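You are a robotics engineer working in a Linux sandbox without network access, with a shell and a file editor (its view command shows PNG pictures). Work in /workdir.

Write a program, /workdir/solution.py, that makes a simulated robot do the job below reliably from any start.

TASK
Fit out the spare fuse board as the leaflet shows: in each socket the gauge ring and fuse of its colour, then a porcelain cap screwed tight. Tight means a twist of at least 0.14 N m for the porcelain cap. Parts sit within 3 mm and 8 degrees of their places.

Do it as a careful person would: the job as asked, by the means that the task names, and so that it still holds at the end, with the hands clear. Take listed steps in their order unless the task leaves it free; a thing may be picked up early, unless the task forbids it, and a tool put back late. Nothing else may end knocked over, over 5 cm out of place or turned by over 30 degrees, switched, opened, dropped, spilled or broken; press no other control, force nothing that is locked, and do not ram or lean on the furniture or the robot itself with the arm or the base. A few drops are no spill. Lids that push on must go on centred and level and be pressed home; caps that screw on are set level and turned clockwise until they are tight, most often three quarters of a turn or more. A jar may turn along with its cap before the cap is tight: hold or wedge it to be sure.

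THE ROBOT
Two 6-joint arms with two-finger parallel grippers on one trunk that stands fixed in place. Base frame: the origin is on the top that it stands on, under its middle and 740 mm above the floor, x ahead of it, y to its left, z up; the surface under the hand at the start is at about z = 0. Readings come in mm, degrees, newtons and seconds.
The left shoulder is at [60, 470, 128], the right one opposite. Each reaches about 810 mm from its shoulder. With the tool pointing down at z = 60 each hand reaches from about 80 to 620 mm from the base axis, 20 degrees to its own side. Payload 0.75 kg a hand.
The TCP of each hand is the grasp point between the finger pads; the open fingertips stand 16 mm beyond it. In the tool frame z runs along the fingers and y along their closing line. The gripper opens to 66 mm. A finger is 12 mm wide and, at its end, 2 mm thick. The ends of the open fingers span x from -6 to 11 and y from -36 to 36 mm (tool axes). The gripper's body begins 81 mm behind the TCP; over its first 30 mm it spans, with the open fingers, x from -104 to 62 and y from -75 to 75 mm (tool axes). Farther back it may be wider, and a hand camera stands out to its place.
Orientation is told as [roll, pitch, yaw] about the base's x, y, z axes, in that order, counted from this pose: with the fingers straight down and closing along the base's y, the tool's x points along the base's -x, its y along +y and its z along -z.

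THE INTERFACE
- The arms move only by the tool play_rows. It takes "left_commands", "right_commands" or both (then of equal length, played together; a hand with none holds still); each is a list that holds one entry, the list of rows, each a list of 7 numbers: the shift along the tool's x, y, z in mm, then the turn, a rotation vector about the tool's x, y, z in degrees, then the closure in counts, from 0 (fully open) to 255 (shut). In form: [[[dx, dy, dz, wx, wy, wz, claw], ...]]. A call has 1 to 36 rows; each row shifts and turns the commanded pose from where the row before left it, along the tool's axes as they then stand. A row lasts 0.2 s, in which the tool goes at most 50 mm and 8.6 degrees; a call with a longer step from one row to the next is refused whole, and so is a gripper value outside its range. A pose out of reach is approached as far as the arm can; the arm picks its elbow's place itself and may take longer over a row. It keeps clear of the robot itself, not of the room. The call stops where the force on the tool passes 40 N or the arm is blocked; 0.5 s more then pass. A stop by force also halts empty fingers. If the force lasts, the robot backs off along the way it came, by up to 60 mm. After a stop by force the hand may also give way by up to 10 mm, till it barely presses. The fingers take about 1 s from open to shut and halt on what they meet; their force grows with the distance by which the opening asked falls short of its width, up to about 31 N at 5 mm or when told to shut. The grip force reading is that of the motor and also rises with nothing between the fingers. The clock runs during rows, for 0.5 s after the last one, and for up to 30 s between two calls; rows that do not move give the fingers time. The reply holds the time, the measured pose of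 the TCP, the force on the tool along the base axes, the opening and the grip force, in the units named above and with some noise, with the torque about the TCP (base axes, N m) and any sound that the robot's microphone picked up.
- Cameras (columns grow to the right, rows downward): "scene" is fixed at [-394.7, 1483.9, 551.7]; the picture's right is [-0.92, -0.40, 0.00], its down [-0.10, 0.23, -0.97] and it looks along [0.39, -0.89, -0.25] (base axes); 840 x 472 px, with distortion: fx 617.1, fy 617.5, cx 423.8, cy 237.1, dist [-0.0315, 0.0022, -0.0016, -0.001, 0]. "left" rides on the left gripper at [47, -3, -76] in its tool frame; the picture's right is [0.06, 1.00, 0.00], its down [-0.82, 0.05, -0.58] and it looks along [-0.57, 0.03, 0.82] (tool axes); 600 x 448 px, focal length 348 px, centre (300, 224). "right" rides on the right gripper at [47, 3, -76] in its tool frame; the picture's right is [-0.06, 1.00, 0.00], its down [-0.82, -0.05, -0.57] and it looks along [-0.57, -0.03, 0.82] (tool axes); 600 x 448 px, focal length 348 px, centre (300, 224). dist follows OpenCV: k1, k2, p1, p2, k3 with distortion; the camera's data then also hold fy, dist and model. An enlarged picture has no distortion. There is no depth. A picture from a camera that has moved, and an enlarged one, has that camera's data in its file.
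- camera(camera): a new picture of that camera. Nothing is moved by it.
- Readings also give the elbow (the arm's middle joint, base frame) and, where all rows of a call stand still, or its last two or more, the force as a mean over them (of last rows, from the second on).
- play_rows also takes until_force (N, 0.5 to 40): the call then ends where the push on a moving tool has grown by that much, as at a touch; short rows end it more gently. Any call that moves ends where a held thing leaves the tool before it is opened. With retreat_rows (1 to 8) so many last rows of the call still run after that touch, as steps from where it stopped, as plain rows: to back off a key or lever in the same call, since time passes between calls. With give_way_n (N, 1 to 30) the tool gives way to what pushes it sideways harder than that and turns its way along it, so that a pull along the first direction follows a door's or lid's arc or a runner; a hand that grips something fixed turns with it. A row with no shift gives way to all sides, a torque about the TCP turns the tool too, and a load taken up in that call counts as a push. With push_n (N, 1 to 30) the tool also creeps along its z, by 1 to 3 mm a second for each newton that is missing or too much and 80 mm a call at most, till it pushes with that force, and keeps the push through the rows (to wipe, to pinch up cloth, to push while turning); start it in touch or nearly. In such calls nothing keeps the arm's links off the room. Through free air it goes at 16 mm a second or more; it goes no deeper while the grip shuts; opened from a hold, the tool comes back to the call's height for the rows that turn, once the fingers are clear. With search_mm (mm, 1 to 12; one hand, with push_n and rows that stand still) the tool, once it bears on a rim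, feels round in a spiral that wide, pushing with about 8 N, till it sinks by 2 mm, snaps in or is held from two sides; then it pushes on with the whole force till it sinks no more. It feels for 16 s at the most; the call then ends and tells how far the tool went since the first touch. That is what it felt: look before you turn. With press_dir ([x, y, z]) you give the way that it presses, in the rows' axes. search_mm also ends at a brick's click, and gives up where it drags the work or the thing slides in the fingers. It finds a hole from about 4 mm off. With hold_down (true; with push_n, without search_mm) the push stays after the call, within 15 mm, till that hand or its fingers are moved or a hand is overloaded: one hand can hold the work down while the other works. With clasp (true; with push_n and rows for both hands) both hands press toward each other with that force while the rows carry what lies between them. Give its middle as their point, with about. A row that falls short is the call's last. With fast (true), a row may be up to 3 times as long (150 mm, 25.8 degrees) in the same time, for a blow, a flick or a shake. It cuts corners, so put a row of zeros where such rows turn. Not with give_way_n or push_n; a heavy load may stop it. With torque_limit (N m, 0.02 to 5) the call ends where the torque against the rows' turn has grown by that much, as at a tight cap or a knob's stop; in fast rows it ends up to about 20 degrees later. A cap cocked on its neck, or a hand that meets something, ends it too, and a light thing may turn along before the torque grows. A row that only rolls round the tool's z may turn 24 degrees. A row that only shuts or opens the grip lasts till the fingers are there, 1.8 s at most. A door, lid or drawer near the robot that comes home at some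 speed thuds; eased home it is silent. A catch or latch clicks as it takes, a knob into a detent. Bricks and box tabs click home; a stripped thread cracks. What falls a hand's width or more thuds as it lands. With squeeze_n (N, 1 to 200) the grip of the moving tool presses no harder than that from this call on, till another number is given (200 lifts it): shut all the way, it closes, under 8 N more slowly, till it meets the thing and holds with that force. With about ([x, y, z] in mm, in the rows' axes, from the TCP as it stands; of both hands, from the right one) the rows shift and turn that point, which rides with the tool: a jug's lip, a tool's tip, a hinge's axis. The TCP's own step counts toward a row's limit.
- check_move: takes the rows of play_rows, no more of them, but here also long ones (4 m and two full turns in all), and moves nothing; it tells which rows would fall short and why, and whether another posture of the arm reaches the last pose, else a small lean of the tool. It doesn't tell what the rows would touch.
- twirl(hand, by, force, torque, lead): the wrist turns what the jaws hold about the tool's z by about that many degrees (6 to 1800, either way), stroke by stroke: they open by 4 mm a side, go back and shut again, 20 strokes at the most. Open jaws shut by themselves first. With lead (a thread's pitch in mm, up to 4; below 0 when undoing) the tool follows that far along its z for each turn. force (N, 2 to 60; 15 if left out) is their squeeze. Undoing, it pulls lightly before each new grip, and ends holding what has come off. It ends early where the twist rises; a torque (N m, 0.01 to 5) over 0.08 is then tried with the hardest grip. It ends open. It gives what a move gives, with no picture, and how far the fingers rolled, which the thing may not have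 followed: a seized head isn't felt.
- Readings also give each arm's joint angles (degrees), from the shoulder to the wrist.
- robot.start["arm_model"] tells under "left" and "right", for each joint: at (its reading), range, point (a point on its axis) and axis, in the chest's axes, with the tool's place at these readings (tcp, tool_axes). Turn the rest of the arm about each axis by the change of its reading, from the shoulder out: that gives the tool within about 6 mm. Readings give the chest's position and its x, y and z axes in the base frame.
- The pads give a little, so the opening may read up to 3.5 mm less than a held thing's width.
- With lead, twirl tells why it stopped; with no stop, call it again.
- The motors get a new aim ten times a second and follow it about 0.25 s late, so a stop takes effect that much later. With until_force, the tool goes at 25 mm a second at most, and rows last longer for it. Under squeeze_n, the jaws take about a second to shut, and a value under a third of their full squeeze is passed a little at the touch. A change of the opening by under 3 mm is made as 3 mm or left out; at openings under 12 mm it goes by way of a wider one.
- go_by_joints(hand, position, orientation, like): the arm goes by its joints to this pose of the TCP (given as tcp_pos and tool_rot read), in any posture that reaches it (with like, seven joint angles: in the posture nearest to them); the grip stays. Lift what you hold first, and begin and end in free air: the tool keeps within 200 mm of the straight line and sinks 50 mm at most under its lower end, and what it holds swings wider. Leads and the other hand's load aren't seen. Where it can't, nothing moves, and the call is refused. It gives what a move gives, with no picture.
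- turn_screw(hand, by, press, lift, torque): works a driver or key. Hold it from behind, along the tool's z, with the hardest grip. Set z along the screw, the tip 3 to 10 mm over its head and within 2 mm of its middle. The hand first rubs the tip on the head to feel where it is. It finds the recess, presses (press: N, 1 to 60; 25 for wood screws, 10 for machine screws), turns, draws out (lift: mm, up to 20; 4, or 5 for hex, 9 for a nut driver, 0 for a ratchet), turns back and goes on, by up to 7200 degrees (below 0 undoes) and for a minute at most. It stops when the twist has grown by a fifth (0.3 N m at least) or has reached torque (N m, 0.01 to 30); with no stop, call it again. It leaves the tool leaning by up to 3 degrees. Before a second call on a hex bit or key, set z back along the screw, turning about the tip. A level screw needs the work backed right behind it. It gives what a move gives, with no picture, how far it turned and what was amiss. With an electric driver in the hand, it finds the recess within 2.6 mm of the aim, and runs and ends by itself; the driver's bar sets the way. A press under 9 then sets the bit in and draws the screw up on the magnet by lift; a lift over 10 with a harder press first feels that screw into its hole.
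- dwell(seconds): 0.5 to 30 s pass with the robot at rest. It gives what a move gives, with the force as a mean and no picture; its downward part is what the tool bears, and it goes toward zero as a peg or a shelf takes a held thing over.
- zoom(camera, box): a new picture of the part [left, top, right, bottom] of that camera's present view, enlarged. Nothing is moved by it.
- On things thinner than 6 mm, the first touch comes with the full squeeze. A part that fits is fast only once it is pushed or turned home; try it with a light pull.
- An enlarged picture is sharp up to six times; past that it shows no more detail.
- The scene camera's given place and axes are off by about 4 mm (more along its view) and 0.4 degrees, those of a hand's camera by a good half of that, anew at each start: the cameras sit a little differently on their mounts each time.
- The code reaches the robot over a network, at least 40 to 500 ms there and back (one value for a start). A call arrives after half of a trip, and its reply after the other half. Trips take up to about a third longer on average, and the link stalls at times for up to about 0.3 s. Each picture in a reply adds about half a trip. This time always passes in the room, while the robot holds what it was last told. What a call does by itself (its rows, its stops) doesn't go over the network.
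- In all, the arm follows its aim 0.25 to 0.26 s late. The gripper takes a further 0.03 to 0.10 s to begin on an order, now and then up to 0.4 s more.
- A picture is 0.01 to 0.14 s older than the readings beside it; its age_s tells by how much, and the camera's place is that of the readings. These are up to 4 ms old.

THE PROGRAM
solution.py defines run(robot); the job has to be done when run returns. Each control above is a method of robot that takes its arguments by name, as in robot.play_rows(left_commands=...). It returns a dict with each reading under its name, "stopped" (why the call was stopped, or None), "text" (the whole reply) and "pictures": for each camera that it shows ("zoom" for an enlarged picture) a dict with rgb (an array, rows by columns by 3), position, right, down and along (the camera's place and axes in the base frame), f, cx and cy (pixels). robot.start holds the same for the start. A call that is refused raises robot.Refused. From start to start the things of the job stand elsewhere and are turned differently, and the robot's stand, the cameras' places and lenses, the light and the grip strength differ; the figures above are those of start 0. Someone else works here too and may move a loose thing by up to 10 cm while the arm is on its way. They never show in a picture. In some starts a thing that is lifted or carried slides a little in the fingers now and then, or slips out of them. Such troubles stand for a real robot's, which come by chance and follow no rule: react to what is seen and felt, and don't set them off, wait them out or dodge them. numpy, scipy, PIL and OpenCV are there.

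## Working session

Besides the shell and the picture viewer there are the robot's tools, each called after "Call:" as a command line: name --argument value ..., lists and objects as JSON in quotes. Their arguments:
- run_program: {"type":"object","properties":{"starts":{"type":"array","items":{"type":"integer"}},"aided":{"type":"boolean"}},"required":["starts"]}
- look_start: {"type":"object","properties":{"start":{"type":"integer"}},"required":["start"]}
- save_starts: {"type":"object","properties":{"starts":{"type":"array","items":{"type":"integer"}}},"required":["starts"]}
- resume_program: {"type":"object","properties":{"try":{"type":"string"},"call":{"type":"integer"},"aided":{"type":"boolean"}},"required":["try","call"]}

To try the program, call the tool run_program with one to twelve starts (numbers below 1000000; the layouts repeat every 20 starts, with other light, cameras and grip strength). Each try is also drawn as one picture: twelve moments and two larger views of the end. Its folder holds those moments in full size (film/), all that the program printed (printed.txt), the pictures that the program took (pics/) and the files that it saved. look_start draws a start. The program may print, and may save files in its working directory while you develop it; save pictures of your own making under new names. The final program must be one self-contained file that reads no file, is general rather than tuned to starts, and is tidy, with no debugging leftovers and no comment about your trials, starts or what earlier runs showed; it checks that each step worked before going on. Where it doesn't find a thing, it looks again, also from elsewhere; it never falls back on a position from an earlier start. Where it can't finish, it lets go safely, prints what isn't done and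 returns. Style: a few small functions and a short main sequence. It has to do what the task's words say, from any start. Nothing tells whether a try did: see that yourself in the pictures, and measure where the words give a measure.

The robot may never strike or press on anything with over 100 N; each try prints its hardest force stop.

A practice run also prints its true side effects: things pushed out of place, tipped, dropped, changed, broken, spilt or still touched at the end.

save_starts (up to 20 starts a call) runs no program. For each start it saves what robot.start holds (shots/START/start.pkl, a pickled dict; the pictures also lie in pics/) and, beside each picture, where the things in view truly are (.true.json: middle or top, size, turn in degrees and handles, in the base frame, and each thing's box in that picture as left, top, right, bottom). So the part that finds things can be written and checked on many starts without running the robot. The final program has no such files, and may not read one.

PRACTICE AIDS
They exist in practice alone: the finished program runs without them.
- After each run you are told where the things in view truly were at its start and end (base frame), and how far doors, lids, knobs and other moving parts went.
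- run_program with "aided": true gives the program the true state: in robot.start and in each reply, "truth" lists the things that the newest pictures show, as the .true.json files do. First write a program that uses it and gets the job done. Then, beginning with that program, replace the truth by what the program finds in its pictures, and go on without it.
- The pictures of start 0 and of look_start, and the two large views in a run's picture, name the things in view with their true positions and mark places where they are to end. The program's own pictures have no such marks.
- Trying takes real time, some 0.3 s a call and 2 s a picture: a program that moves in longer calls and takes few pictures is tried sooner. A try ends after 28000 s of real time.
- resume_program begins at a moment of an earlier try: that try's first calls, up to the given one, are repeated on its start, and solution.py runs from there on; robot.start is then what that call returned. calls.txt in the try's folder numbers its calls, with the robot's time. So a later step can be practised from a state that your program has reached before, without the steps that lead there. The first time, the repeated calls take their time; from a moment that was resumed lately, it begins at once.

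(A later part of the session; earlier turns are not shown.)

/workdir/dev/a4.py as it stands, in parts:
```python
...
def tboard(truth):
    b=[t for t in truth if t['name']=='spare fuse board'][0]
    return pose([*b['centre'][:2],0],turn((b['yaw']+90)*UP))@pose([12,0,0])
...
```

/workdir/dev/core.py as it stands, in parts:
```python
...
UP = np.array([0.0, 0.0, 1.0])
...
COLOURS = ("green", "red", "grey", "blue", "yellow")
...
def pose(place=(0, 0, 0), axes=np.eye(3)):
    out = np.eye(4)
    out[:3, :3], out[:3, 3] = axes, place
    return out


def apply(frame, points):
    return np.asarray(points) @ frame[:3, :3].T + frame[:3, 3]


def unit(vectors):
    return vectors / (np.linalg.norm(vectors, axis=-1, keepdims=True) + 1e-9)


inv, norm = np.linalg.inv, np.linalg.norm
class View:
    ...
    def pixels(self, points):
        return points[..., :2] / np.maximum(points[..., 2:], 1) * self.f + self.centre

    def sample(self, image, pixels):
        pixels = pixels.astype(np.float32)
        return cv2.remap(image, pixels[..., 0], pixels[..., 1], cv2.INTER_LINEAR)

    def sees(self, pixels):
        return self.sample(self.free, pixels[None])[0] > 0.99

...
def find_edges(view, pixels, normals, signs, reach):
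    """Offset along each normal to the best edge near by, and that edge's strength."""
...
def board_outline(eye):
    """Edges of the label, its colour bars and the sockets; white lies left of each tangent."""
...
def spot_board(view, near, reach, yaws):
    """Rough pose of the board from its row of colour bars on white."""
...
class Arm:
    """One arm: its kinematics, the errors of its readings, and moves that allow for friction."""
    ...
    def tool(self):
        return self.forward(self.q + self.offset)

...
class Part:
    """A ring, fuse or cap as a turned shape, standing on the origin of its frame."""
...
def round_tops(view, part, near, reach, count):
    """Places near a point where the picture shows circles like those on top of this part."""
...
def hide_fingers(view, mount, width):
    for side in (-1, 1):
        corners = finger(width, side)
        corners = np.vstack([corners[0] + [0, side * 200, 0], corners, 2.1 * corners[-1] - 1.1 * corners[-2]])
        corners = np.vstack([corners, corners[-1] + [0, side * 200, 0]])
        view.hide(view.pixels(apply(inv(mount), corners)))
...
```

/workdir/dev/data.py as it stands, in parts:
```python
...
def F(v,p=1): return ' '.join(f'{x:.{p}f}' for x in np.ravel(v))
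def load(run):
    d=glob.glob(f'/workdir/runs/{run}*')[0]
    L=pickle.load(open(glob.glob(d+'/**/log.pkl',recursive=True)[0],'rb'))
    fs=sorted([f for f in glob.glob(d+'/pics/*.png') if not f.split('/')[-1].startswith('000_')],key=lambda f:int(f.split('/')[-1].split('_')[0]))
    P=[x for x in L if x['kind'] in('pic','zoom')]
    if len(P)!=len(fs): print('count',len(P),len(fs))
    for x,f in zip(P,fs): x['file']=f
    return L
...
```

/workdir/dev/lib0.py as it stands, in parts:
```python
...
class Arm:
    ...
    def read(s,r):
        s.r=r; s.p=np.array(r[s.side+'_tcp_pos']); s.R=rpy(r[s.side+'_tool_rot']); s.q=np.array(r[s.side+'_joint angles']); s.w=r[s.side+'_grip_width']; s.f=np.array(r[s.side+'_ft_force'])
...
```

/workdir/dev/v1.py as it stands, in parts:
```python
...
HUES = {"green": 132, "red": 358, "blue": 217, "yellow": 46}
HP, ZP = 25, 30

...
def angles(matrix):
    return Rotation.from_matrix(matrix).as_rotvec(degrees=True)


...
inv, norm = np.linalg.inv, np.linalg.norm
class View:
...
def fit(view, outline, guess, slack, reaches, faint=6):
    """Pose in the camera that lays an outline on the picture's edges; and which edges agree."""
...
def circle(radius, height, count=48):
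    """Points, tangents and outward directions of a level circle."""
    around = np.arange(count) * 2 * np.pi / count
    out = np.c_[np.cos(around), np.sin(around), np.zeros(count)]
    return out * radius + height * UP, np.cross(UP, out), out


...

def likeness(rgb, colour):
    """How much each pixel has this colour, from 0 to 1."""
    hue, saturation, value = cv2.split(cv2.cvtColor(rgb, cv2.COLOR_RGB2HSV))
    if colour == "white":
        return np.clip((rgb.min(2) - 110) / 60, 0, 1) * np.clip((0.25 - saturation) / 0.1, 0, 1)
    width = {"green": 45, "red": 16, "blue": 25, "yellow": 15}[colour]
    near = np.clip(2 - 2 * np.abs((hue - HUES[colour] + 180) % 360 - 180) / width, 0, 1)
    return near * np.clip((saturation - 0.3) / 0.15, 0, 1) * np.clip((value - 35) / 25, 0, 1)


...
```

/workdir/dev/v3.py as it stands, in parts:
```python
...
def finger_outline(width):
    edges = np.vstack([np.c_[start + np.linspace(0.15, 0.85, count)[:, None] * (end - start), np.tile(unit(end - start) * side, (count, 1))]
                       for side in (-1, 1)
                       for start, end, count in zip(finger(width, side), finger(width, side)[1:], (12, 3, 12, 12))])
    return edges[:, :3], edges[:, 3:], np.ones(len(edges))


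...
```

```bash
cd /workdir/dev; cat v2.py v3.py
```

```text
DOWN = np.diag([-1.0, 1.0, -1.0])
JOINTS = [0, 1, 3, 4, 5, 6]


def attitude(yaw, lean=0.0):
    """Tool axes with the camera facing along yaw and the fingers leaning that way."""
    return turn(yaw * UP) @ turn([0, -lean, 0]) @ DOWN


class Arm:
    """One arm: its kinematics, the errors of its readings, and moves that allow for friction."""

    def __init__(self, robot, side):
        self.robot, self.side = robot, side
        model, chest = robot.start["arm_model"][side], np.array(robot.start["chest position"])
        self.zero, self.axes = np.array(model["at"])[JOINTS], unit(np.array(model["axis"])[JOINTS])
        self.pivots = np.array(model["point"])[JOINTS] + chest
        self.rest = pose(model["tcp"] + chest, turn(angles(np.transpose(model["tool_axes"]))))
        self.q, self.claw = self.zero, 0
        self.offset, self.lag = np.zeros(6), np.zeros(6)
        self.note(robot.start)
        self.command = self.forward(self.q)
        self.mount = inv(self.command) @ View(robot.start["pictures"][side]).read

    def chain(self, q):
        frames = [np.eye(4)]
        for swing, pivot in zip(turn(self.axes * (q - self.zero)[:, None]), self.pivots):
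            frames.append(frames[-1] @ pose(pivot - swing @ pivot, swing))
        return frames

    def forward(self, q):
        return self.chain(q)[-1] @ self.rest

    def jacobian(self, q):
        frames = self.chain(q)
        axes = np.array([frame[:3, :3] @ axis for frame, axis in zip(frames, self.axes)])
        levers = (frames[-1] @ self.rest)[:3, 3] - [apply(frame, pivot) for frame, pivot in zip(frames, self.pivots)]
        return np.c_[np.radians(np.cross(axes, levers)), axes].T

    def joints(self, goal, q):
        for _ in range(40):
            now = self.forward(q)
            error = np.r_[goal[:3, 3] - now[:3, 3], angles(goal[:3, :3] @ now[:3, :3].T)]
            if np.abs(error).max() < 0.005:
                break
            step = np.linalg.lstsq(self.jacobian(q), error, rcond=1e-3)[0]
            q = q + step * min(1, 15 / (np.abs(step).max() + 1e-9))
            q[2] = max(q[2], 18)
        return q

    @property
    def tool(self):
        return self.forward(self.q + self.offset)

    def bearing(self, point):
        away = point[:2] - self.pivots[1, :2]
        return np.degrees(np.arctan2(away[1], away[0]))

    def note(self, reply):
        axes = Rotation.from_euler("xyz", reply[self.side + "_tool_rot"], degrees=True).as_matrix() @ DOWN
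        self.q = self.joints(pose(reply[self.side + "_tcp_pos"], axes), np.array(reply[self.side + "_joint angles"])[JOINTS])
        self.width = reply[self.side + "_grip_width"]
        return reply

    def play(self, poses, **options):
        rows = []
        for goal in poses:
            step = inv(self.command) @ goal
            rows.append([*step[:3, 3].tolist(), *angles(step[:3, :3]).tolist(), self.claw])
            self.command = goal
        for first in range(0, len(rows), 36):
            reply = self.note(self.robot.play_rows(**{self.side + "_commands": [rows[first:first + 36]]}, **options))
            if reply["stopped"]:
                self.command = self.forward(self.q + self.lag)
                break
        return reply

    def move(self, *goals, speed=30.0, touching=False, **options):
        """Go through true tool poses in straight lines, leading each joint by its friction."""
        q, last, poses = self.q, self.command, []
        for goal in goals:
            aim = self.joints(goal, q + self.offset) - self.offset
            sag = 0.0033 * norm(goal[:2, 3] - self.pivots[1, :2])
            lead = np.where(aim > q, [0.1, 0.1, 0.4, 0.1, 0.2, 0.2], [-0.1, 0.1 - sag, -0.2, -0.1, -0.2, -0.2])
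            self.lag, q = np.where(np.abs(aim - q) > [0.03, 0.1, 0.1, 0.1, 0.1, 0.3], lead, self.lag), aim
            end = self.forward(aim + self.lag)
            shift, swing = end[:3, 3] - last[:3, 3], angles(end[:3, :3] @ last[:3, :3].T)
            count = int(1.5 * max(norm(shift) / speed, norm(swing) / 8)) + 2
            for share in np.arange(1, count + 1) / count:
                share = share * share * (3 - 2 * share)
                poses.append(pose(last[:3, 3] + share * shift, turn(share * swing) @ last[:3, :3]))
            last = end
        reply = self.play(poses, **options)
        if not touching and not reply["stopped"]:
            self.command = self.forward(0.3 * q + 0.7 * self.q + self.lag)
        return reply

    def settle(self, goal, across=0.6, height=0.8):
        for _ in range(6):
            error = goal[:3, 3] - self.tool[:3, 3]
            if norm(error[:2]) < across and abs(error[2]) < height and norm(angles(goal[:3, :3].T @ self.tool[:3, :3])) < 1:
                break
            self.move(goal, speed=12)

    def grip(self, width, **options):
        self.claw = float(np.clip(255 * (1 - width / 66), 0, 255))
        return self.play([self.command] * 2, **options)

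    def look(self, box=None):
        if box is None:
            picture = self.robot.camera(camera=self.side)["pictures"][self.side]
        else:
            picture = self.robot.zoom(camera=self.side, box=[int(edge) for edge in box])["pictures"]["zoom"]
        return View(picture, self.tool @ self.mount)


TIP = 16.1
FINGER = np.array([(13.1, 15.8, TIP - 30), (7.4, 1.6, TIP), (7.4, 0, TIP), (-2.6, 0, TIP), (-14.9, 3.4, TIP - 34)])


def finger(width, side):
    """Corners of a finger's silhouette in the tool frame."""
    return (FINGER + [0, width / 2, 0]) * [1, side, 1]


def finger_outline(width):
    edges = np.vstack([np.c_[start + np.linspace(0.15, 0.85, count)[:, None] * (end - start), np.tile(unit(end - start) * side, (count, 1))]
                       for side in (-1, 1)
                       for start, end, count in zip(finger(width, side), finger(width, side)[1:], (12, 3, 12, 12))])
    return edges[:, :3], edges[:, 3:], np.ones(len(edges))


class Part:
    """A ring, fuse or cap as a turned shape, standing on the origin of its frame."""

    def __init__(self, kind, colour=None):
        self.kind, self.colour = kind, colour
        pin = 3 + COLOURS.index(colour) if colour else 0
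        # Circles: radius, height, the side of them that shows (1 near, -1 far, 0 all), and where white lies (1 above).
        if kind == "ring":
            self.radius, self.height, self.wall, self.paint = 12.5, 14.0, (0, 14), (2, 12)
            self.circles = [(12.5, 14, 0, 0), (pin + 1.95, 14, 0, 0), (pin + 0.4, 12.5, -1, 0), (12.5, 0, 1, 0)]
        elif kind == "fuse":
            self.radius, self.height, self.wall, self.paint = 10.6, 49.0, (14, 43), (24, 38)
            self.circles = [(4.5, 49, 0, 0), (6, 48.8, 0, 0), (10.7, 40, 1, 1), (10.7, 21.5, 1, -1), (10.5, 14, 1, 0)]
        else:
            self.radius, self.height, self.wall, self.paint = 17.0, 38.0, (12, 34), (14, 32)
            self.circles = [(16.25, 38, 0, 0), (6.33, 38, 0, 0), (4.33, 36, 0, -1), (16.9, 12, 1, 0)]

    def __str__(self):
        return f"{self.colour or 'porcelain'} {self.kind}"

    def outline(self, eye):
        edges = []
        for radius, height, side, sign in self.circles:
            points, tangents, out = circle(radius, height, 48 if radius > 9 else 24)
            facing = (out * unit(eye - points)).sum(1)
            edges.append(np.c_[points, tangents, np.full(len(points), sign)][side * facing >= 0.12 * side])
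        bearing, half = np.arctan2(eye[1], eye[0]), np.arccos(min(1, self.radius / (norm(eye[:2]) + 1e-6)))
        for around in (bearing - half, bearing + half):
            edges.append([[self.radius * np.cos(around), self.radius * np.sin(around), height, *UP, 0]
                          for height in np.arange(self.wall[0] + 2, self.wall[1], 3)])
        edges = np.vstack(edges)
        return edges[:, :3], edges[:, 3:6], edges[:, 6]

    def hull(self, view, seen):
        points = np.vstack([circle(self.radius + 0.5, height, 16)[0] for height in (self.wall[0], self.height)])
        return cv2.convexHull(view.pixels(apply(seen, points)).astype(np.float32))[:, 0]

    def looks_right(self, view, seen):
        """Whether the paint, and the hole or dot in the top, are this part's."""
        def colours(points):
            return view.sample(view.rgb, view.pixels(apply(seen, points))[None])

        eye = inv(seen)[:3, 3]
        wall = np.vstack([circle(self.radius, height, 24)[0] for height in np.linspace(*self.paint, 4)])
        top = colours(circle(3 if self.kind == "fuse" else self.radius - 2.2, self.height, 24)[0])
        paint = np.hstack([top, colours(wall[wall[:, :2] @ unit(eye[:2]) > 0.7 * self.radius])])
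        shares = {colour: likeness(paint, colour).mean() for colour in HUES}
        colour = max(shares, key=shares.get) if max(shares.values()) > 0.25 else "grey"
        hole = np.median(colours(circle(1.5, self.height - 1, 8)[0]).max(2)) / (np.median(top.max(2)) + 1)
        view.dbg2 = (max(shares.values()), hole, np.median(top[0], 0))  #D
        return colour == (self.colour or "grey") and (hole > 0.8 if self.kind == "fuse" else hole < 0.6)


def round_tops(view, part, near, reach, count):
    """Places near a point where the picture shows circles like those on top of this part."""
    step = max(0.5, 1.2 * norm(view.frame[:3, 3] - near) / view.f)
    rgb, free, grid = plan(view, pose(near + part.height * UP), (reach + 20, reach + 20), step)
    slope = cv2.Sobel(np.sqrt(rgb), -1, 0, 1) + 1j * cv2.Sobel(np.sqrt(rgb), -1, 1, 0)
    way = (slope ** 2).sum(2) / ((np.abs(slope) ** 2).sum(2) + 8) * cv2.erode(free, np.ones((3, 3)))
    x, y = np.mgrid[-int(20 / step):int(20 / step) + 1, -int(20 / step):int(20 / step) + 1] * step
    rims = sum(np.exp(-((np.hypot(x, y) - radius) / 0.8) ** 2) / radius for radius, _, side, _ in part.circles if side == 0)
    kernel = rims / rims.sum() * np.exp(2j * np.arctan2(y, x))
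    score = cv2.filter2D(way.real, -1, kernel.real) + cv2.filter2D(way.imag, -1, kernel.imag)
    peaks = (score == cv2.dilate(score, np.ones((11, 11)))) & (score > 0.15)
    return grid[peaks][np.argsort(-score[peaks])[:count]] - part.height * UP


def spot_part(view, part, near, reach):
    """Poses of upright parts of this sort near a point, the surest first."""
    found = []
    for place in round_tops(view, part, near, reach, 4 + int(reach / 20)):
        seen, hits = fit(view, part.outline, inv(view.frame) @ pose(place), [2, 2, 2, 0.2, 0.2, 0.01], (3, 2, 2, 2))
        ok = part.looks_right(view, seen); view.cand.append((view.frame @ seen, hits, ok, view.dbg2))  #D
        if hits.sum() > 50 and hits.mean() > 0.55 and part.looks_right(view, seen):
            found.append((hits.sum(), view.frame @ seen))
    return [at for _, at in sorted(found, key=lambda item: -item[0])]


def hide_fingers(view, mount, width):
    for side in (-1, 1):
        corners = finger(width, side)
        corners = np.vstack([corners[0] + [0, side * 200, 0], corners, 2.1 * corners[-1] - 1.1 * corners[-2]])
        corners = np.vstack([corners, corners[-1] + [0, side * 200, 0]])
        view.hide(view.pixels(apply(inv(mount), corners)))
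View.cand = []  #D
```

```bash
cd /workdir/dev; cat a15.py; echo ------; cat a4.py; echo ------; cat spy.py said.py data.py mont.py; echo -----; cat t5.py
```

```text
from data import *
from core import *
import core,types
from a4 import tboard
order=['green','red','grey','blue','yellow']; rows=[]; res=[]; FH=[]
for s in range(20):
    st=pickle.load(open(f'../shots/{s}/start.pkl','rb')); tr=json.load(open(f'../shots/{s}/pics/000_scene.true.json'))['things']; B=tboard(tr)
    for cam in('left','right'):
        a=Arm(types.SimpleNamespace(start=st),cam); v=View(st['pictures'][cam])
        S,h=fit(v,lambda e:finger_outline(66),inv(a.mount),[3,3,3,.1,.1,.1],(20,14,10,6,4,3,2,1.5)); FH.append(h.mean()); a.mount=inv(S); v.frame=a.tool@a.mount; hide_fingers(v,a.mount,66)
        sc,B1=spot_board(v,pose([380,0,0]),130,range(-21,22,3))
        if sc>.3:
            S,h=fit(v,board_outline,inv(v.frame)@B1,[20,20,20,5,5,5],(8,6,4,3,2,1.5)); v.frame=B@inv(S)
            X,T,_=board_outline(inv(S)[:3,3]); u=v.pixels(apply(S,X)); k=v.sees(u)&(X[:,2]==core.ZP); X,T,u=X[k],T[k],u[k]; n=unit(v.pixels(apply(S,X+.1*T))-u)[:,::-1]*[-1,1]; o,g=find_edges(v,u,n,np.ones(len(u)),3)
            out=np.cross(T,UP); e=inv(S)[:3,3]-X; res+=list(np.c_[(out*e).sum(1)/e[:,2],o*apply(S,X)[:,2]/v.f][g>6])
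        for kind,nm in(('ring','gauge ring'),('fuse','fuse cartridge'),('cap','porcelain cap')):
            T=[t for t in tr if t['name']==nm]
            for i,c in enumerate(order if kind!='cap' else [None]):
                part=Part(kind,c); v.cand=[]; spot_part(v,part,np.array([*(v.frame[:2,3]+[100,0]),6]),220)
                TT=T if kind=='cap' else [T[i]]; got=set()
                for W,h,ok,dbg in v.cand:
                    d=[norm(W[:2,3]-t['centre'][:2]) for t in TT]; true=min(d)<(9 if sc>.3 else 25)
                    if true: got.add(int(np.argmin(d)))
                    if true or (ok and h.mean()>.4 and h.sum()>35): rows.append((kind,true,ok,h.mean(),h.sum(),s,cam,c,F(W[:3,3],0),F(dbg[:2],2),F(dbg[2],0)))
                for j,t in enumerate(TT):
                    if j not in got and v.sees(v.pixels(apply(inv(v.frame),circle(part.radius,0,8)[0]+[*t['centre'][:2],t['foot_top_z'][1]]))).all(): print('missed',s,cam,kind,c)
print('finger hits',F(sorted(FH)[:8],2)); res=np.array(res)
for a,b in((-2,-.5),(-.5,-.2),(-.2,.1),(.1,.3),(.3,.5),(.5,2)): k=(res[:,0]>a)&(res[:,0]<b); print('plinth',a,b,k.sum(),F(np.percentile(res[k,1],[25,50,75]),2))
for kind in('ring','fuse','cap'):
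    T=sorted([r for r in rows if r[0]==kind and r[1]],key=lambda r:(r[2],r[3])); print(kind,len(T),'median',F(np.median([r[3] for r in T]),2))
    for r in T[:7]: print('  T',r[2],F(r[3],2),*r[4:])
    for r in sorted([r for r in rows if r[0]==kind and not r[1]],key=lambda r:-r[3])[:5]: print('  F',F(r[3],2),*r[4:])
------
from data import *
from v1 import *
import time
def darkmask(v):
    d=cv2.morphologyEx((v.rgb.max(2)<75).astype('u1'),cv2.MORPH_OPEN,np.ones((7,7)))
    n,l,st,_=cv2.connectedComponentsWithStats(d); d=np.isin(l,[i for i in range(1,n) if st[i,4]>8000]).astype('u1')
    v.free[cv2.dilate(d,np.ones((9,9)))>0]=0
def tboard(truth):
    b=[t for t in truth if t['name']=='spare fuse board'][0]
    return pose([*b['centre'][:2],0],turn((b['yaw']+90)*UP))@pose([12,0,0])
def track(c,B,reach=40,yaws=(-6,-3,0,3,6)):
    v=View(c); darkmask(v)
    sc,B1=spot_board(v,B,reach,yaws)
    if B1 is None: return v,0,None,np.zeros(1)
    S,h=fit(v,board_outline,inv(v.frame)@B1,[20,20,20,5,5,5],(8,6,4,3,2,1.5))
    return v,sc,S,h
if __name__=='__main__':
  for s in range(20):
    B=tboard(json.load(open(f'../shots/{s}/pics/000_scene.true.json'))['things']); o=''
    for cam in('left','right'):
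        t=time.time(); v,sc,S,h=track(pic(f'../shots/{s}/pics/000_{cam}.png'),pose([380,0,0]),130,range(-21,22,3))
        if S is None: o+=' | none'; continue
        C=B@inv(S); o+=f' | {sc:.2f} {h.sum()}/{len(h)} {np.median(np.abs(v.dbg[3])) if len(h)>1 else 0:.2f} d {F(C[:3,3]-v.read[:3,3])} r {F(angles(C[:3,:3]@v.read[:3,:3].T))}'
    print(s,o)
------


import pickle, time
class Spy:
    def __init__(s,robot): s.r=robot; s.start=robot.start; s.Refused=robot.Refused; s.log=[]; s.add('start',{},robot.start); s.t=time.time()
    def add(s,name,kw,r):
        d={k:v for k,v in r.items() if k not in('pictures','left','right','scene','zoom')}
        d.update(kind={'camera':'pic','play_rows':'play'}.get(name,name),kw=kw,n=len(s.log)); s.log.append(d)
    def __getattr__(s,name):
        def f(**kw):
            r=getattr(s.r,name)(**kw); s.add(name,kw,r); s.truth=r.get('truth'); return r
        return f
    def dump(s): pickle.dump(s.log,open('log.pkl','wb'))
_run=run
def run(robot):
    global SPY
    SPY=Spy(robot)
    try: _run(SPY)
    finally: SPY.dump()
def F(v,p=1): return ' '.join(f'{x:.{p}f}' for x in np.ravel(v))
def say(*a): SPY.log[-1].setdefault('said',[]).append(' '.join(str(x) for x in a))
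def keep(**kw): SPY.log[-1].update(kw)
from data import *
L=load(sys.argv[1]); a,b=(int(sys.argv[2]),int(sys.argv[3])) if len(sys.argv)>2 else (0,99999)
for d in L[a:b]:
    if d['stopped']: print(d['n'],'STOP',d['stopped'])
    for s in d.get('said',[]): print(d['n'],s)
import pickle,glob,json,numpy as np,sys
from PIL import Image
sys.path.insert(0,'/workdir/dev')
np.set_printoptions(precision=2,suppress=True,linewidth=200)
def F(v,p=1): return ' '.join(f'{x:.{p}f}' for x in np.ravel(v))
def load(run):
    d=glob.glob(f'/workdir/runs/{run}*')[0]
    L=pickle.load(open(glob.glob(d+'/**/log.pkl',recursive=True)[0],'rb'))
    fs=sorted([f for f in glob.glob(d+'/pics/*.png') if not f.split('/')[-1].startswith('000_')],key=lambda f:int(f.split('/')[-1].split('_')[0]))
    P=[x for x in L if x['kind'] in('pic','zoom')]
    if len(P)!=len(fs): print('count',len(P),len(fs))
    for x,f in zip(P,fs): x['file']=f
    return L
def pic(f):
    if isinstance(f,dict): f=f['file']
    c={k:(np.array(v) if isinstance(v,list) else v) for k,v in json.load(open(f[:-4]+'.json')).items()}
    c['rgb']=np.array(Image.open(f).convert('RGB')); return c
import sys,glob
from PIL import Image, ImageDraw
def mont(files,out,nc=3,w=600,label=True):
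    ims=[Image.open(f).convert('RGB') for f in files]
    h=max(int(im.size[1]*w/im.size[0]) for im in ims); h=min(h,w)
    M=Image.new('RGB',(w*nc,h*((len(ims)-1)//nc+1)))
    for i,im in enumerate(ims):
        s=min(w/im.size[0],h/im.size[1]); im=im.resize((int(im.size[0]*s),int(im.size[1]*s)),Image.LANCZOS)
        if label: ImageDraw.Draw(im).text((3,3),files[i].split('/')[-1],fill=(255,0,255))
        M.paste(im,((i%nc)*w,(i//nc)*h))
    M.save(out)
if __name__=='__main__':
    mont(sys.argv[3:],'/workdir/dev/m.png',int(sys.argv[1]),int(sys.argv[2]))
-----

def darkmask(v):
    d=cv2.morphologyEx((v.rgb.max(2)<75).astype('u1'),cv2.MORPH_OPEN,np.ones((7,7)))
    n,l,st,_=cv2.connectedComponentsWithStats(d); d=np.isin(l,[i for i in range(1,n) if st[i,4]>8000]).astype('u1')
    v.free[cv2.dilate(d,np.ones((9,9)))>0]=0
def shot(a,tag,box=None):
    v=a.look(box); keep(tag=tag,tool=a.tool,mount=a.mount,width=a.width); return v
def run(robot):
    tr=robot.start['truth']; b=tr[0]; B=pose([*b['centre'][:2],0],turn((b['yaw']+90)*UP))@pose([12,0,0])
    L,R=Arm(robot,'left'),Arm(robot,'right')
    def cal(a,p,yaw):
        a.move(pose(p,attitude(yaw))); a.settle(pose(p,attitude(yaw)),2,3); v=shot(a,'cal'); darkmask(v); sc,B1=spot_board(v,B,40,(-6,-3,0,3,6))
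        S,h=fit(v,board_outline,inv(v.frame)@B1,[20,20,20,5,5,5],(8,6,4,3,2,1.5))
        a.offset=a.joints(B@inv(S)@inv(a.mount),a.q)-a.q; say('cal',sc,h.mean(),F(a.offset,2))
    cal(R,[350,-40,130],20); R.move(pose([300,-250,180],attitude(40)))
    cal(L,[350,140,130],-20)

    def take(a,name,xy,ztip,z0,to):
        yaw=a.bearing(np.array(xy)); A=attitude(yaw); xy=np.array(xy)-(A[:2,0]*3 if a is L else 0)
        a.move(pose([*xy,150],A)); a.settle(pose([*xy,ztip+16+30],A))
        a.grip(45); a.settle(pose([*xy,ztip+16],A)); a.grip(0); a.move(pose([*xy,150],A))
        t=apply(B,[-48,to,0]); A=attitude(0); z=ztip+16-z0+24.6
        a.move(pose([*t[:2],150],A)); a.settle(pose([*t[:2],z+20],A)); shot(a,name+' held'); shot(a,name+' held',[180,80,420,260]); a.settle(pose([*t[:2],z+8],A)); a.move(pose([*t[:2],z-2],A),speed=3,touching=True); a.grip(45); a.move(pose([*t[:2],150],A)); a.grip(66)
    take(L,'ring',[336,388],10,5,93); take(L,'fuse',[456,432],38,8,25); L.move(pose([300,250,180],attitude(-40)))
    take(R,'cap',[360,-282],26,5,-50); R.move(pose([300,-300,180],attitude(40)))
    for name,y,h in(('ring',93,14),('fuse',25,49),('cap',-50,38)):
        c=apply(B,[-48,y,24.6+h/2])
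        for yaw,lean,back,z in((0,0,25,120),(-50,25,110,105),(-20,-15,-20,125),(10,20,130,100)):
            A=attitude(yaw,lean); p=c-turn(yaw*UP)@[back,0,0]; p[2]=z+5
            L.move(pose(p+25*UP,A),pose(p,A)); L.play([L.command]); v=shot(L,name); u=v.pixels(apply(inv(v.frame),c)); u=np.clip(u,[100,75],[500,373]); shot(L,name,[*(u-[100,75]),*(u+[100,75])])
```

View /workdir/start0/pics/000_left.png

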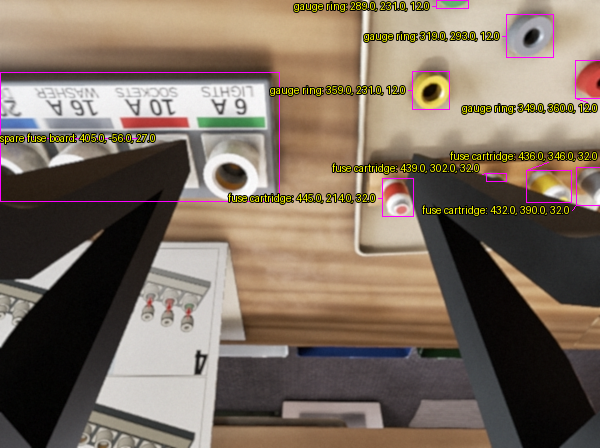

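View /workdir/start0/pics/000_scene.png

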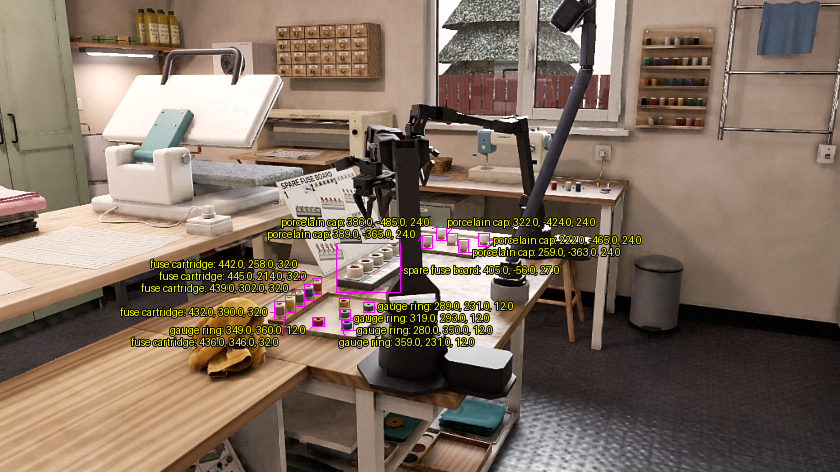

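```bash
cd /workdir/dev; python3 - <<'E'
s=open('v1.py').read()
s=s.replace("HP, ZP = 25, 30","HP, ZP = 25.7, 27.7")
s=s.replace("def likeness(rgb, colour):","def likeness(rgb, colour, pale=0.3):").replace("np.clip((saturation - 0.3) / 0.15, 0, 1)","np.clip(2 * (saturation / pale - 1), 0, 1)")
open('v1.py','w').write(s)
s=open('v3.py').read()
s=s.replace("    return edges[:, :3], edges[:, 3:], np.ones(len(edges))","    return edges[:, :3], edges[:, 3:], -np.ones(len(edges))")
open('v3.py','w').write(s)
E
cat v1.py v2.py v3.py > core.py
cat > a16.py <<'E'
from data import *
from core import *
import types
ims=[]
for s in range(20):
    st=pickle.load(open(f'../shots/{s}/start.pkl','rb')); o=''
    for cam in('left','right'):
        a=Arm(types.SimpleNamespace(start=st),cam); v=View(st['pictures'][cam])
        S,h=fit(v,lambda e:finger_outline(66),inv(a.mount),[3,3,3,.1,.1,.1],(20,14,10,6,4,3,2,1.5))
        o+=f' | {h.mean():.2f} {len(h)} '+F(inv(S)[:3,3]-a.mount[:3,3])+' r '+F(angles(inv(S)[:3,:3]@a.mount[:3,:3].T),2)
        im=st['pictures'][cam]['rgb'].copy()
        for p,k in zip(v.dbg[0],v.dbg[2]): cv2.circle(im,tuple(int(x) for x in p.round()),2,(0,255,0) if k else (255,0,0),-1)
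        ims.append(im)
    print(s,o)
Image.fromarray(np.vstack([np.hstack(ims[0:2]),np.hstack(ims[4:6])])).save('m.png')
E
python3 a16.py
```

```text
0  | 0.86 78 0.1 0.0 -3.0 r 0.05 0.01 -0.10 | 0.97 78 -4.1 -2.0 4.6 r 0.09 -0.00 -0.11
1  | 0.81 78 3.0 -0.1 -3.6 r -0.00 0.01 -0.04 | 0.87 78 1.8 0.4 -0.8 r -0.06 -0.00 0.12
2  | 0.85 78 0.9 1.1 -7.0 r 0.03 -0.00 -0.07 | 0.91 78 0.1 0.7 -0.9 r 0.02 0.01 -0.03
3  | 0.90 78 -0.5 0.6 -2.7 r 0.02 -0.01 -0.09 | 0.82 78 1.0 0.9 -0.2 r 0.06 -0.01 -0.06
4  | 0.91 78 -0.8 -0.8 3.2 r -0.08 -0.02 0.08 | 0.92 78 0.0 1.7 4.3 r 0.05 0.03 -0.03
5  | 0.85 78 -1.5 -1.8 -0.6 r 0.03 -0.00 -0.07 | 0.85 78 -3.9 0.2 0.2 r 0.04 0.01 0.00
6  | 0.99 78 0.4 0.5 -0.8 r -0.13 0.00 0.16 | 0.95 78 -0.8 0.1 1.1 r -0.01 -0.01 0.11
7  | 0.97 78 -3.0 1.8 2.6 r 0.04 0.02 -0.13 | 0.88 78 -1.0 -0.1 -0.5 r 0.09 -0.01 -0.12
8  | 0.86 78 -0.5 0.4 -0.0 r -0.06 -0.00 0.07 | 0.95 78 -2.0 0.7 0.2 r 0.05 -0.02 -0.03
9  | 0.85 78 -3.5 0.5 5.5 r -0.13 0.00 0.17 | 0.79 78 -2.9 2.3 3.3 r -0.09 0.00 0.15
10  | 0.82 78 -0.2 -1.6 0.2 r 0.02 0.03 -0.04 | 0.91 78 0.8 -1.4 -1.1 r 0.01 -0.03 0.03
11  | 0.87 78 -2.4 -1.5 -2.6 r 0.13 0.01 -0.22 | 0.71 78 -0.9 -0.4 -1.2 r 0.02 0.04 -0.01
12  | 0.91 78 -1.4 1.1 -1.9 r 0.01 0.01 -0.07 | 0.92 78 3.1 -3.6 -4.4 r 0.05 -0.01 -0.05
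13  | 0.99 78 1.1 0.9 1.6 r 0.05 -0.01 -0.09 | 0.97 78 -4.4 1.3 0.9 r 0.03 0.00 -0.05
14  | 0.99 78 -0.8 -2.5 -0.0 r 0.06 -0.00 -0.06 | 0.78 78 -3.6 0.6 1.3 r 0.01 0.00 0.01
15  | 0.96 78 -0.4 -2.8 0.1 r -0.04 -0.00 0.10 | 0.94 78 -2.1 0.4 0.2 r 0.03 -0.03 0.01
16  | 0.95 78 -1.8 -0.5 0.2 r 0.02 0.01 -0.06 | 0.81 78 3.1 -0.9 -4.8 r -0.01 -0.01 0.05
17  | 0.88 78 -0.4 -1.1 1.7 r 0.00 -0.02 -0.03 | 0.87 78 -3.6 -1.9 1.2 r -0.08 -0.01 0.17
18  | 0.90 78 -0.8 2.4 0.9 r 0.01 0.03 -0.04 | 1.00 78 1.0 -0.6 1.4 r 0.04 -0.02 -0.02
19  | 0.90 78 -4.1 -0.1 0.2 r 0.02 0.02 -0.06 | 0.91 78 -0.3 -0.1 0.1 r 0.04 0.01 -0.04
```

View /workdir/dev/m.png

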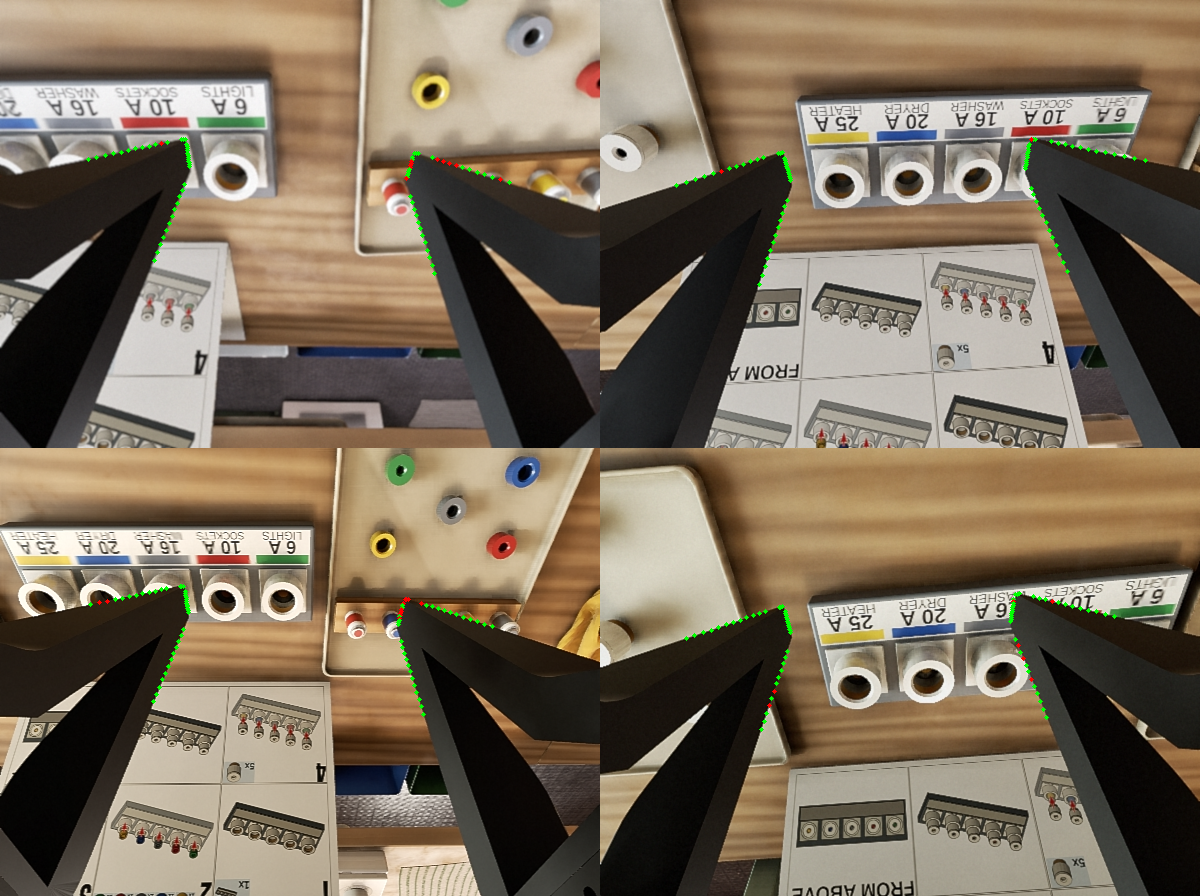

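```bash
cd /workdir/dev; cat > a17.py <<'E'
from data import *
from core import *
import core,types
from a4 import tboard
R={}; res=[]; ims=[]
for s in range(20):
    st=pickle.load(open(f'../shots/{s}/start.pkl','rb')); tr=json.load(open(f'../shots/{s}/pics/000_scene.true.json'))['things']; B=tboard(tr)
    cam='left'
    a=Arm(types.SimpleNamespace(start=st),cam); v=View(st['pictures'][cam])
    S,h=fit(v,lambda e:finger_outline(66),inv(a.mount),[3,3,3,.1,.1,.1],(20,14,10,6,4,3,2,1.5)); a.mount=inv(S); v.frame=a.tool@a.mount; hide_fingers(v,a.mount,66)
    sc,B1=spot_board(v,pose([380,0,0]),130,range(-21,22,3))
    if sc<.25: continue
    S,h=fit(v,board_outline,inv(v.frame)@B1,[20,20,20,5,5,5],(8,6,4,3,2,1.5)); v.frame=B@inv(S)
    X,T,_=board_outline(inv(S)[:3,3]); u=v.pixels(apply(S,X)); k=v.sees(u)&(X[:,2]==core.ZP); X,T,u=X[k],T[k],u[k]; n=unit(v.pixels(apply(S,X+.1*T))-u)[:,::-1]*[-1,1]; o,g=find_edges(v,u,n,np.ones(len(u)),3)
    out=np.cross(T,UP); e=inv(S)[:3,3]-X; res+=list(np.c_[(out*e).sum(1)/e[:,2],o*apply(S,X)[:,2]/v.f][g>6])
    for t,c in zip([t for t in tr if t['name']=='fuse cartridge'],COLOURS):
        p=Part('fuse',c); P=round_tops(v,p,np.array([*t['centre'][:2],8.]),-8,1)
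        if not len(P): continue
        S,h=fit(v,p.outline,inv(v.frame)@pose(P[0]),[2,2,2,.2,.2,.01],(3,2,2,2))
        if h.mean()<.55 or h.sum()<50: continue
        col=lambda X:np.median(v.sample(v.rgb,v.pixels(apply(S,X))[None])[0],0)
        eye=inv(S)[:3,3]; w=circle(10.6,30,24)[0]; sh=circle(8.5,43,24)[0]
        d=col(circle(3,49,24)[0]); wh=col(sh[sh[:,:2]@eye[:2]>0]); b=col(w[w[:,:2]@unit(eye[:2])>7])
        hsv=lambda x:F(cv2.cvtColor(x[None,None].astype('f4'),cv2.COLOR_RGB2HSV)[0,0,:2]*[1,100],0)
        R.setdefault(c,[]).append(f'{s}: {hsv(d)} / {hsv(d/wh)} / {hsv(b)} @{np.degrees(np.arctan2(norm(eye[:2]),eye[2])):.0f}')
for c in R: print(c,' | '.join(R[c]))
res=np.array(res)
for a,b in((-2,-.5),(-.5,-.2),(-.2,.1),(.1,.3),(.3,.5),(.5,2)): k=(res[:,0]>a)&(res[:,0]<b); print('plinth',a,b,k.sum(),F(np.percentile(res[k,1],[25,50,75]),2))
D={}
for s in range(20):
    tr=json.load(open(f'../shots/{s}/pics/000_scene.true.json'))['things']
    for a in tr:
        for b in tr:
            if a is not b and a['name']<=b['name'] and {a['name'],b['name']}<={'gauge ring','fuse cartridge','porcelain cap'}: D.setdefault((a['name'],b['name']),[]).append(norm(np.subtract(a['centre'],b['centre'])[:2]))
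for k in D: print(k,F(min(D[k])))
print(tr[0],tr[1],[ (t['name'],t.get('size')) for t in tr[16:]])
print({k:v for k,v in st['arm_model']['left'].items() if k in('range','axis')})
E
python3 a17.py
```

```text
red 0: 4 39 / 4 39 / 7 75 @33 | 1: 0 41 / 2 44 / 6 72 @32 | 2: 12 46 / 8 40 / 9 83 @28 | 3: 13 36 / 10 33 / 12 78 @30 | 4: 1 38 / 2 40 / 7 77 @34 | 5: 5 64 / 4 62 / 7 79 @35 | 6: 13 34 / 6 26 / 12 79 @24 | 8: 7 48 / 6 49 / 6 80 @32 | 9: 7 34 / 4 34 / 8 79 @31 | 10: 4 47 / 2 44 / 8 81 @31 | 11: 2 48 / 3 47 / 10 70 @27 | 12: 6 50 / 4 47 / 12 75 @23 | 13: 13 39 / 10 34 / 10 76 @26 | 15: 3 38 / 5 42 / 14 69 @22 | 16: 5 54 / 4 53 / 14 73 @21 | 17: 9 22 / 9 24 / 13 75 @26 | 18: 7 35 / 2 29 / 9 82 @29 | 19: 5 43 / 5 42 / 7 78 @30
blue 1: 220 56 / 221 53 / 221 61 @33 | 6: 217 27 / 218 32 / 298 17 @27 | 8: 223 42 / 224 43 / 229 52 @34 | 9: 219 41 / 221 41 / 229 48 @34 | 11: 218 57 / 218 57 / 229 52 @29 | 12: 220 45 / 220 47 / 249 30 @26 | 13: 224 29 / 224 33 / 236 29 @28 | 15: 223 41 / 225 36 / 234 42 @24 | 16: 222 49 / 222 49 / 243 35 @23 | 17: 217 32 / 219 30 / 238 30 @29 | 18: 224 28 / 224 33 / 244 30 @32 | 19: 222 42 / 222 43 / 229 37 @32
grey 6: 29 8 / 271 1 / 26 37 @40
green 11: 133 46 / 133 46 / 109 47 @32 | 13: 109 33 / 115 30 / 91 56 @31 | 15: 135 30 / 125 27 / 92 50 @27 | 16: 126 37 / 126 37 / 84 55 @26 | 17: 136 28 / 131 26 / 97 51 @32
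yellow 15: 54 45 / 49 49 / 40 74 @30
plinth -2 -0.5 60 -0.13 0.03 0.24
plinth -0.5 -0.2 110 -0.07 0.06 0.31
plinth -0.2 0.1 88 -0.55 -0.16 0.12
plinth 0.1 0.3 183 -0.19 0.10 0.26
plinth 0.3 0.5 226 -0.17 0.13 0.37
plinth 0.5 2 86 -0.61 -0.14 0.45
('gauge ring', 'gauge ring') 68.4
('gauge ring', 'porcelain cap') 489.9
('fuse cartridge', 'gauge ring') 86.6
('fuse cartridge', 'fuse cartridge') 43.3
('fuse cartridge', 'porcelain cap') 492.2
('porcelain cap', 'porcelain cap') 62.0
{'name': 'spare fuse board', 'centre': [402.0, 57.0, 27.0], 'size': [320.0, 110.0, 54.0], 'yaw': -90.0, 'tilt': 0, 'foot_top_z': [0.0, 54.0], 'box': [297, 227, 393, 302]} {'name': 'gauge ring', 'centre': [285.0, 298.0, 12.0], 'size': [25.0, 25.0, 14.0], 'yaw': -90.0, 'tilt': 0, 'foot_top_z': [5.0, 19.0], 'box': [339, 316, 353, 328]} []
{'range': [[-175.0, 175.0], [-104.0, 70.0], [0.0, 0.0], [2.0, 178.0], [-175.0, 175.0], [-105.0, 126.0], [-175.0, 175.0]], 'axis': [[0.0, 0.0, -1.0], [0.759, 0.6511, 0.0], [0.0, 0.0, 0.0], [0.759, 0.6511, 0.0], [-0.6392, 0.7451, -0.1905], [0.759, 0.651, -0.0002], [0.0092, -0.0104, 0.9999]]}
```

```bash
cd /workdir; ls runs/007_start3 runs/007_start3/film runs/006_start2/film; python3 dev/mont.py 3 520 $(ls runs/007_start3/film/* | sed -n '2p;3p;4p;5p;6p;7p')
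```

```text
runs/006_start2/film:
00_0s.png
01_13s.png
02_23s.png
03_35s.png
04_47s.png
05_58s.png
06_63s.png
07_75s.png
08_87s.png
09_98s.png
10_111s.png
11_121s.png

runs/007_start3:
calls.txt
film
film.png
log.pkl
pics
printed.txt
solution.py

runs/007_start3/film:
00_0s.png
01_21s.png
02_38s.png
03_50s.png
04_68s.png
05_88s.png
06_105s.png
07_127s.png
08_154s.png
09_172s.png
10_205s.png
11_235s.png
```

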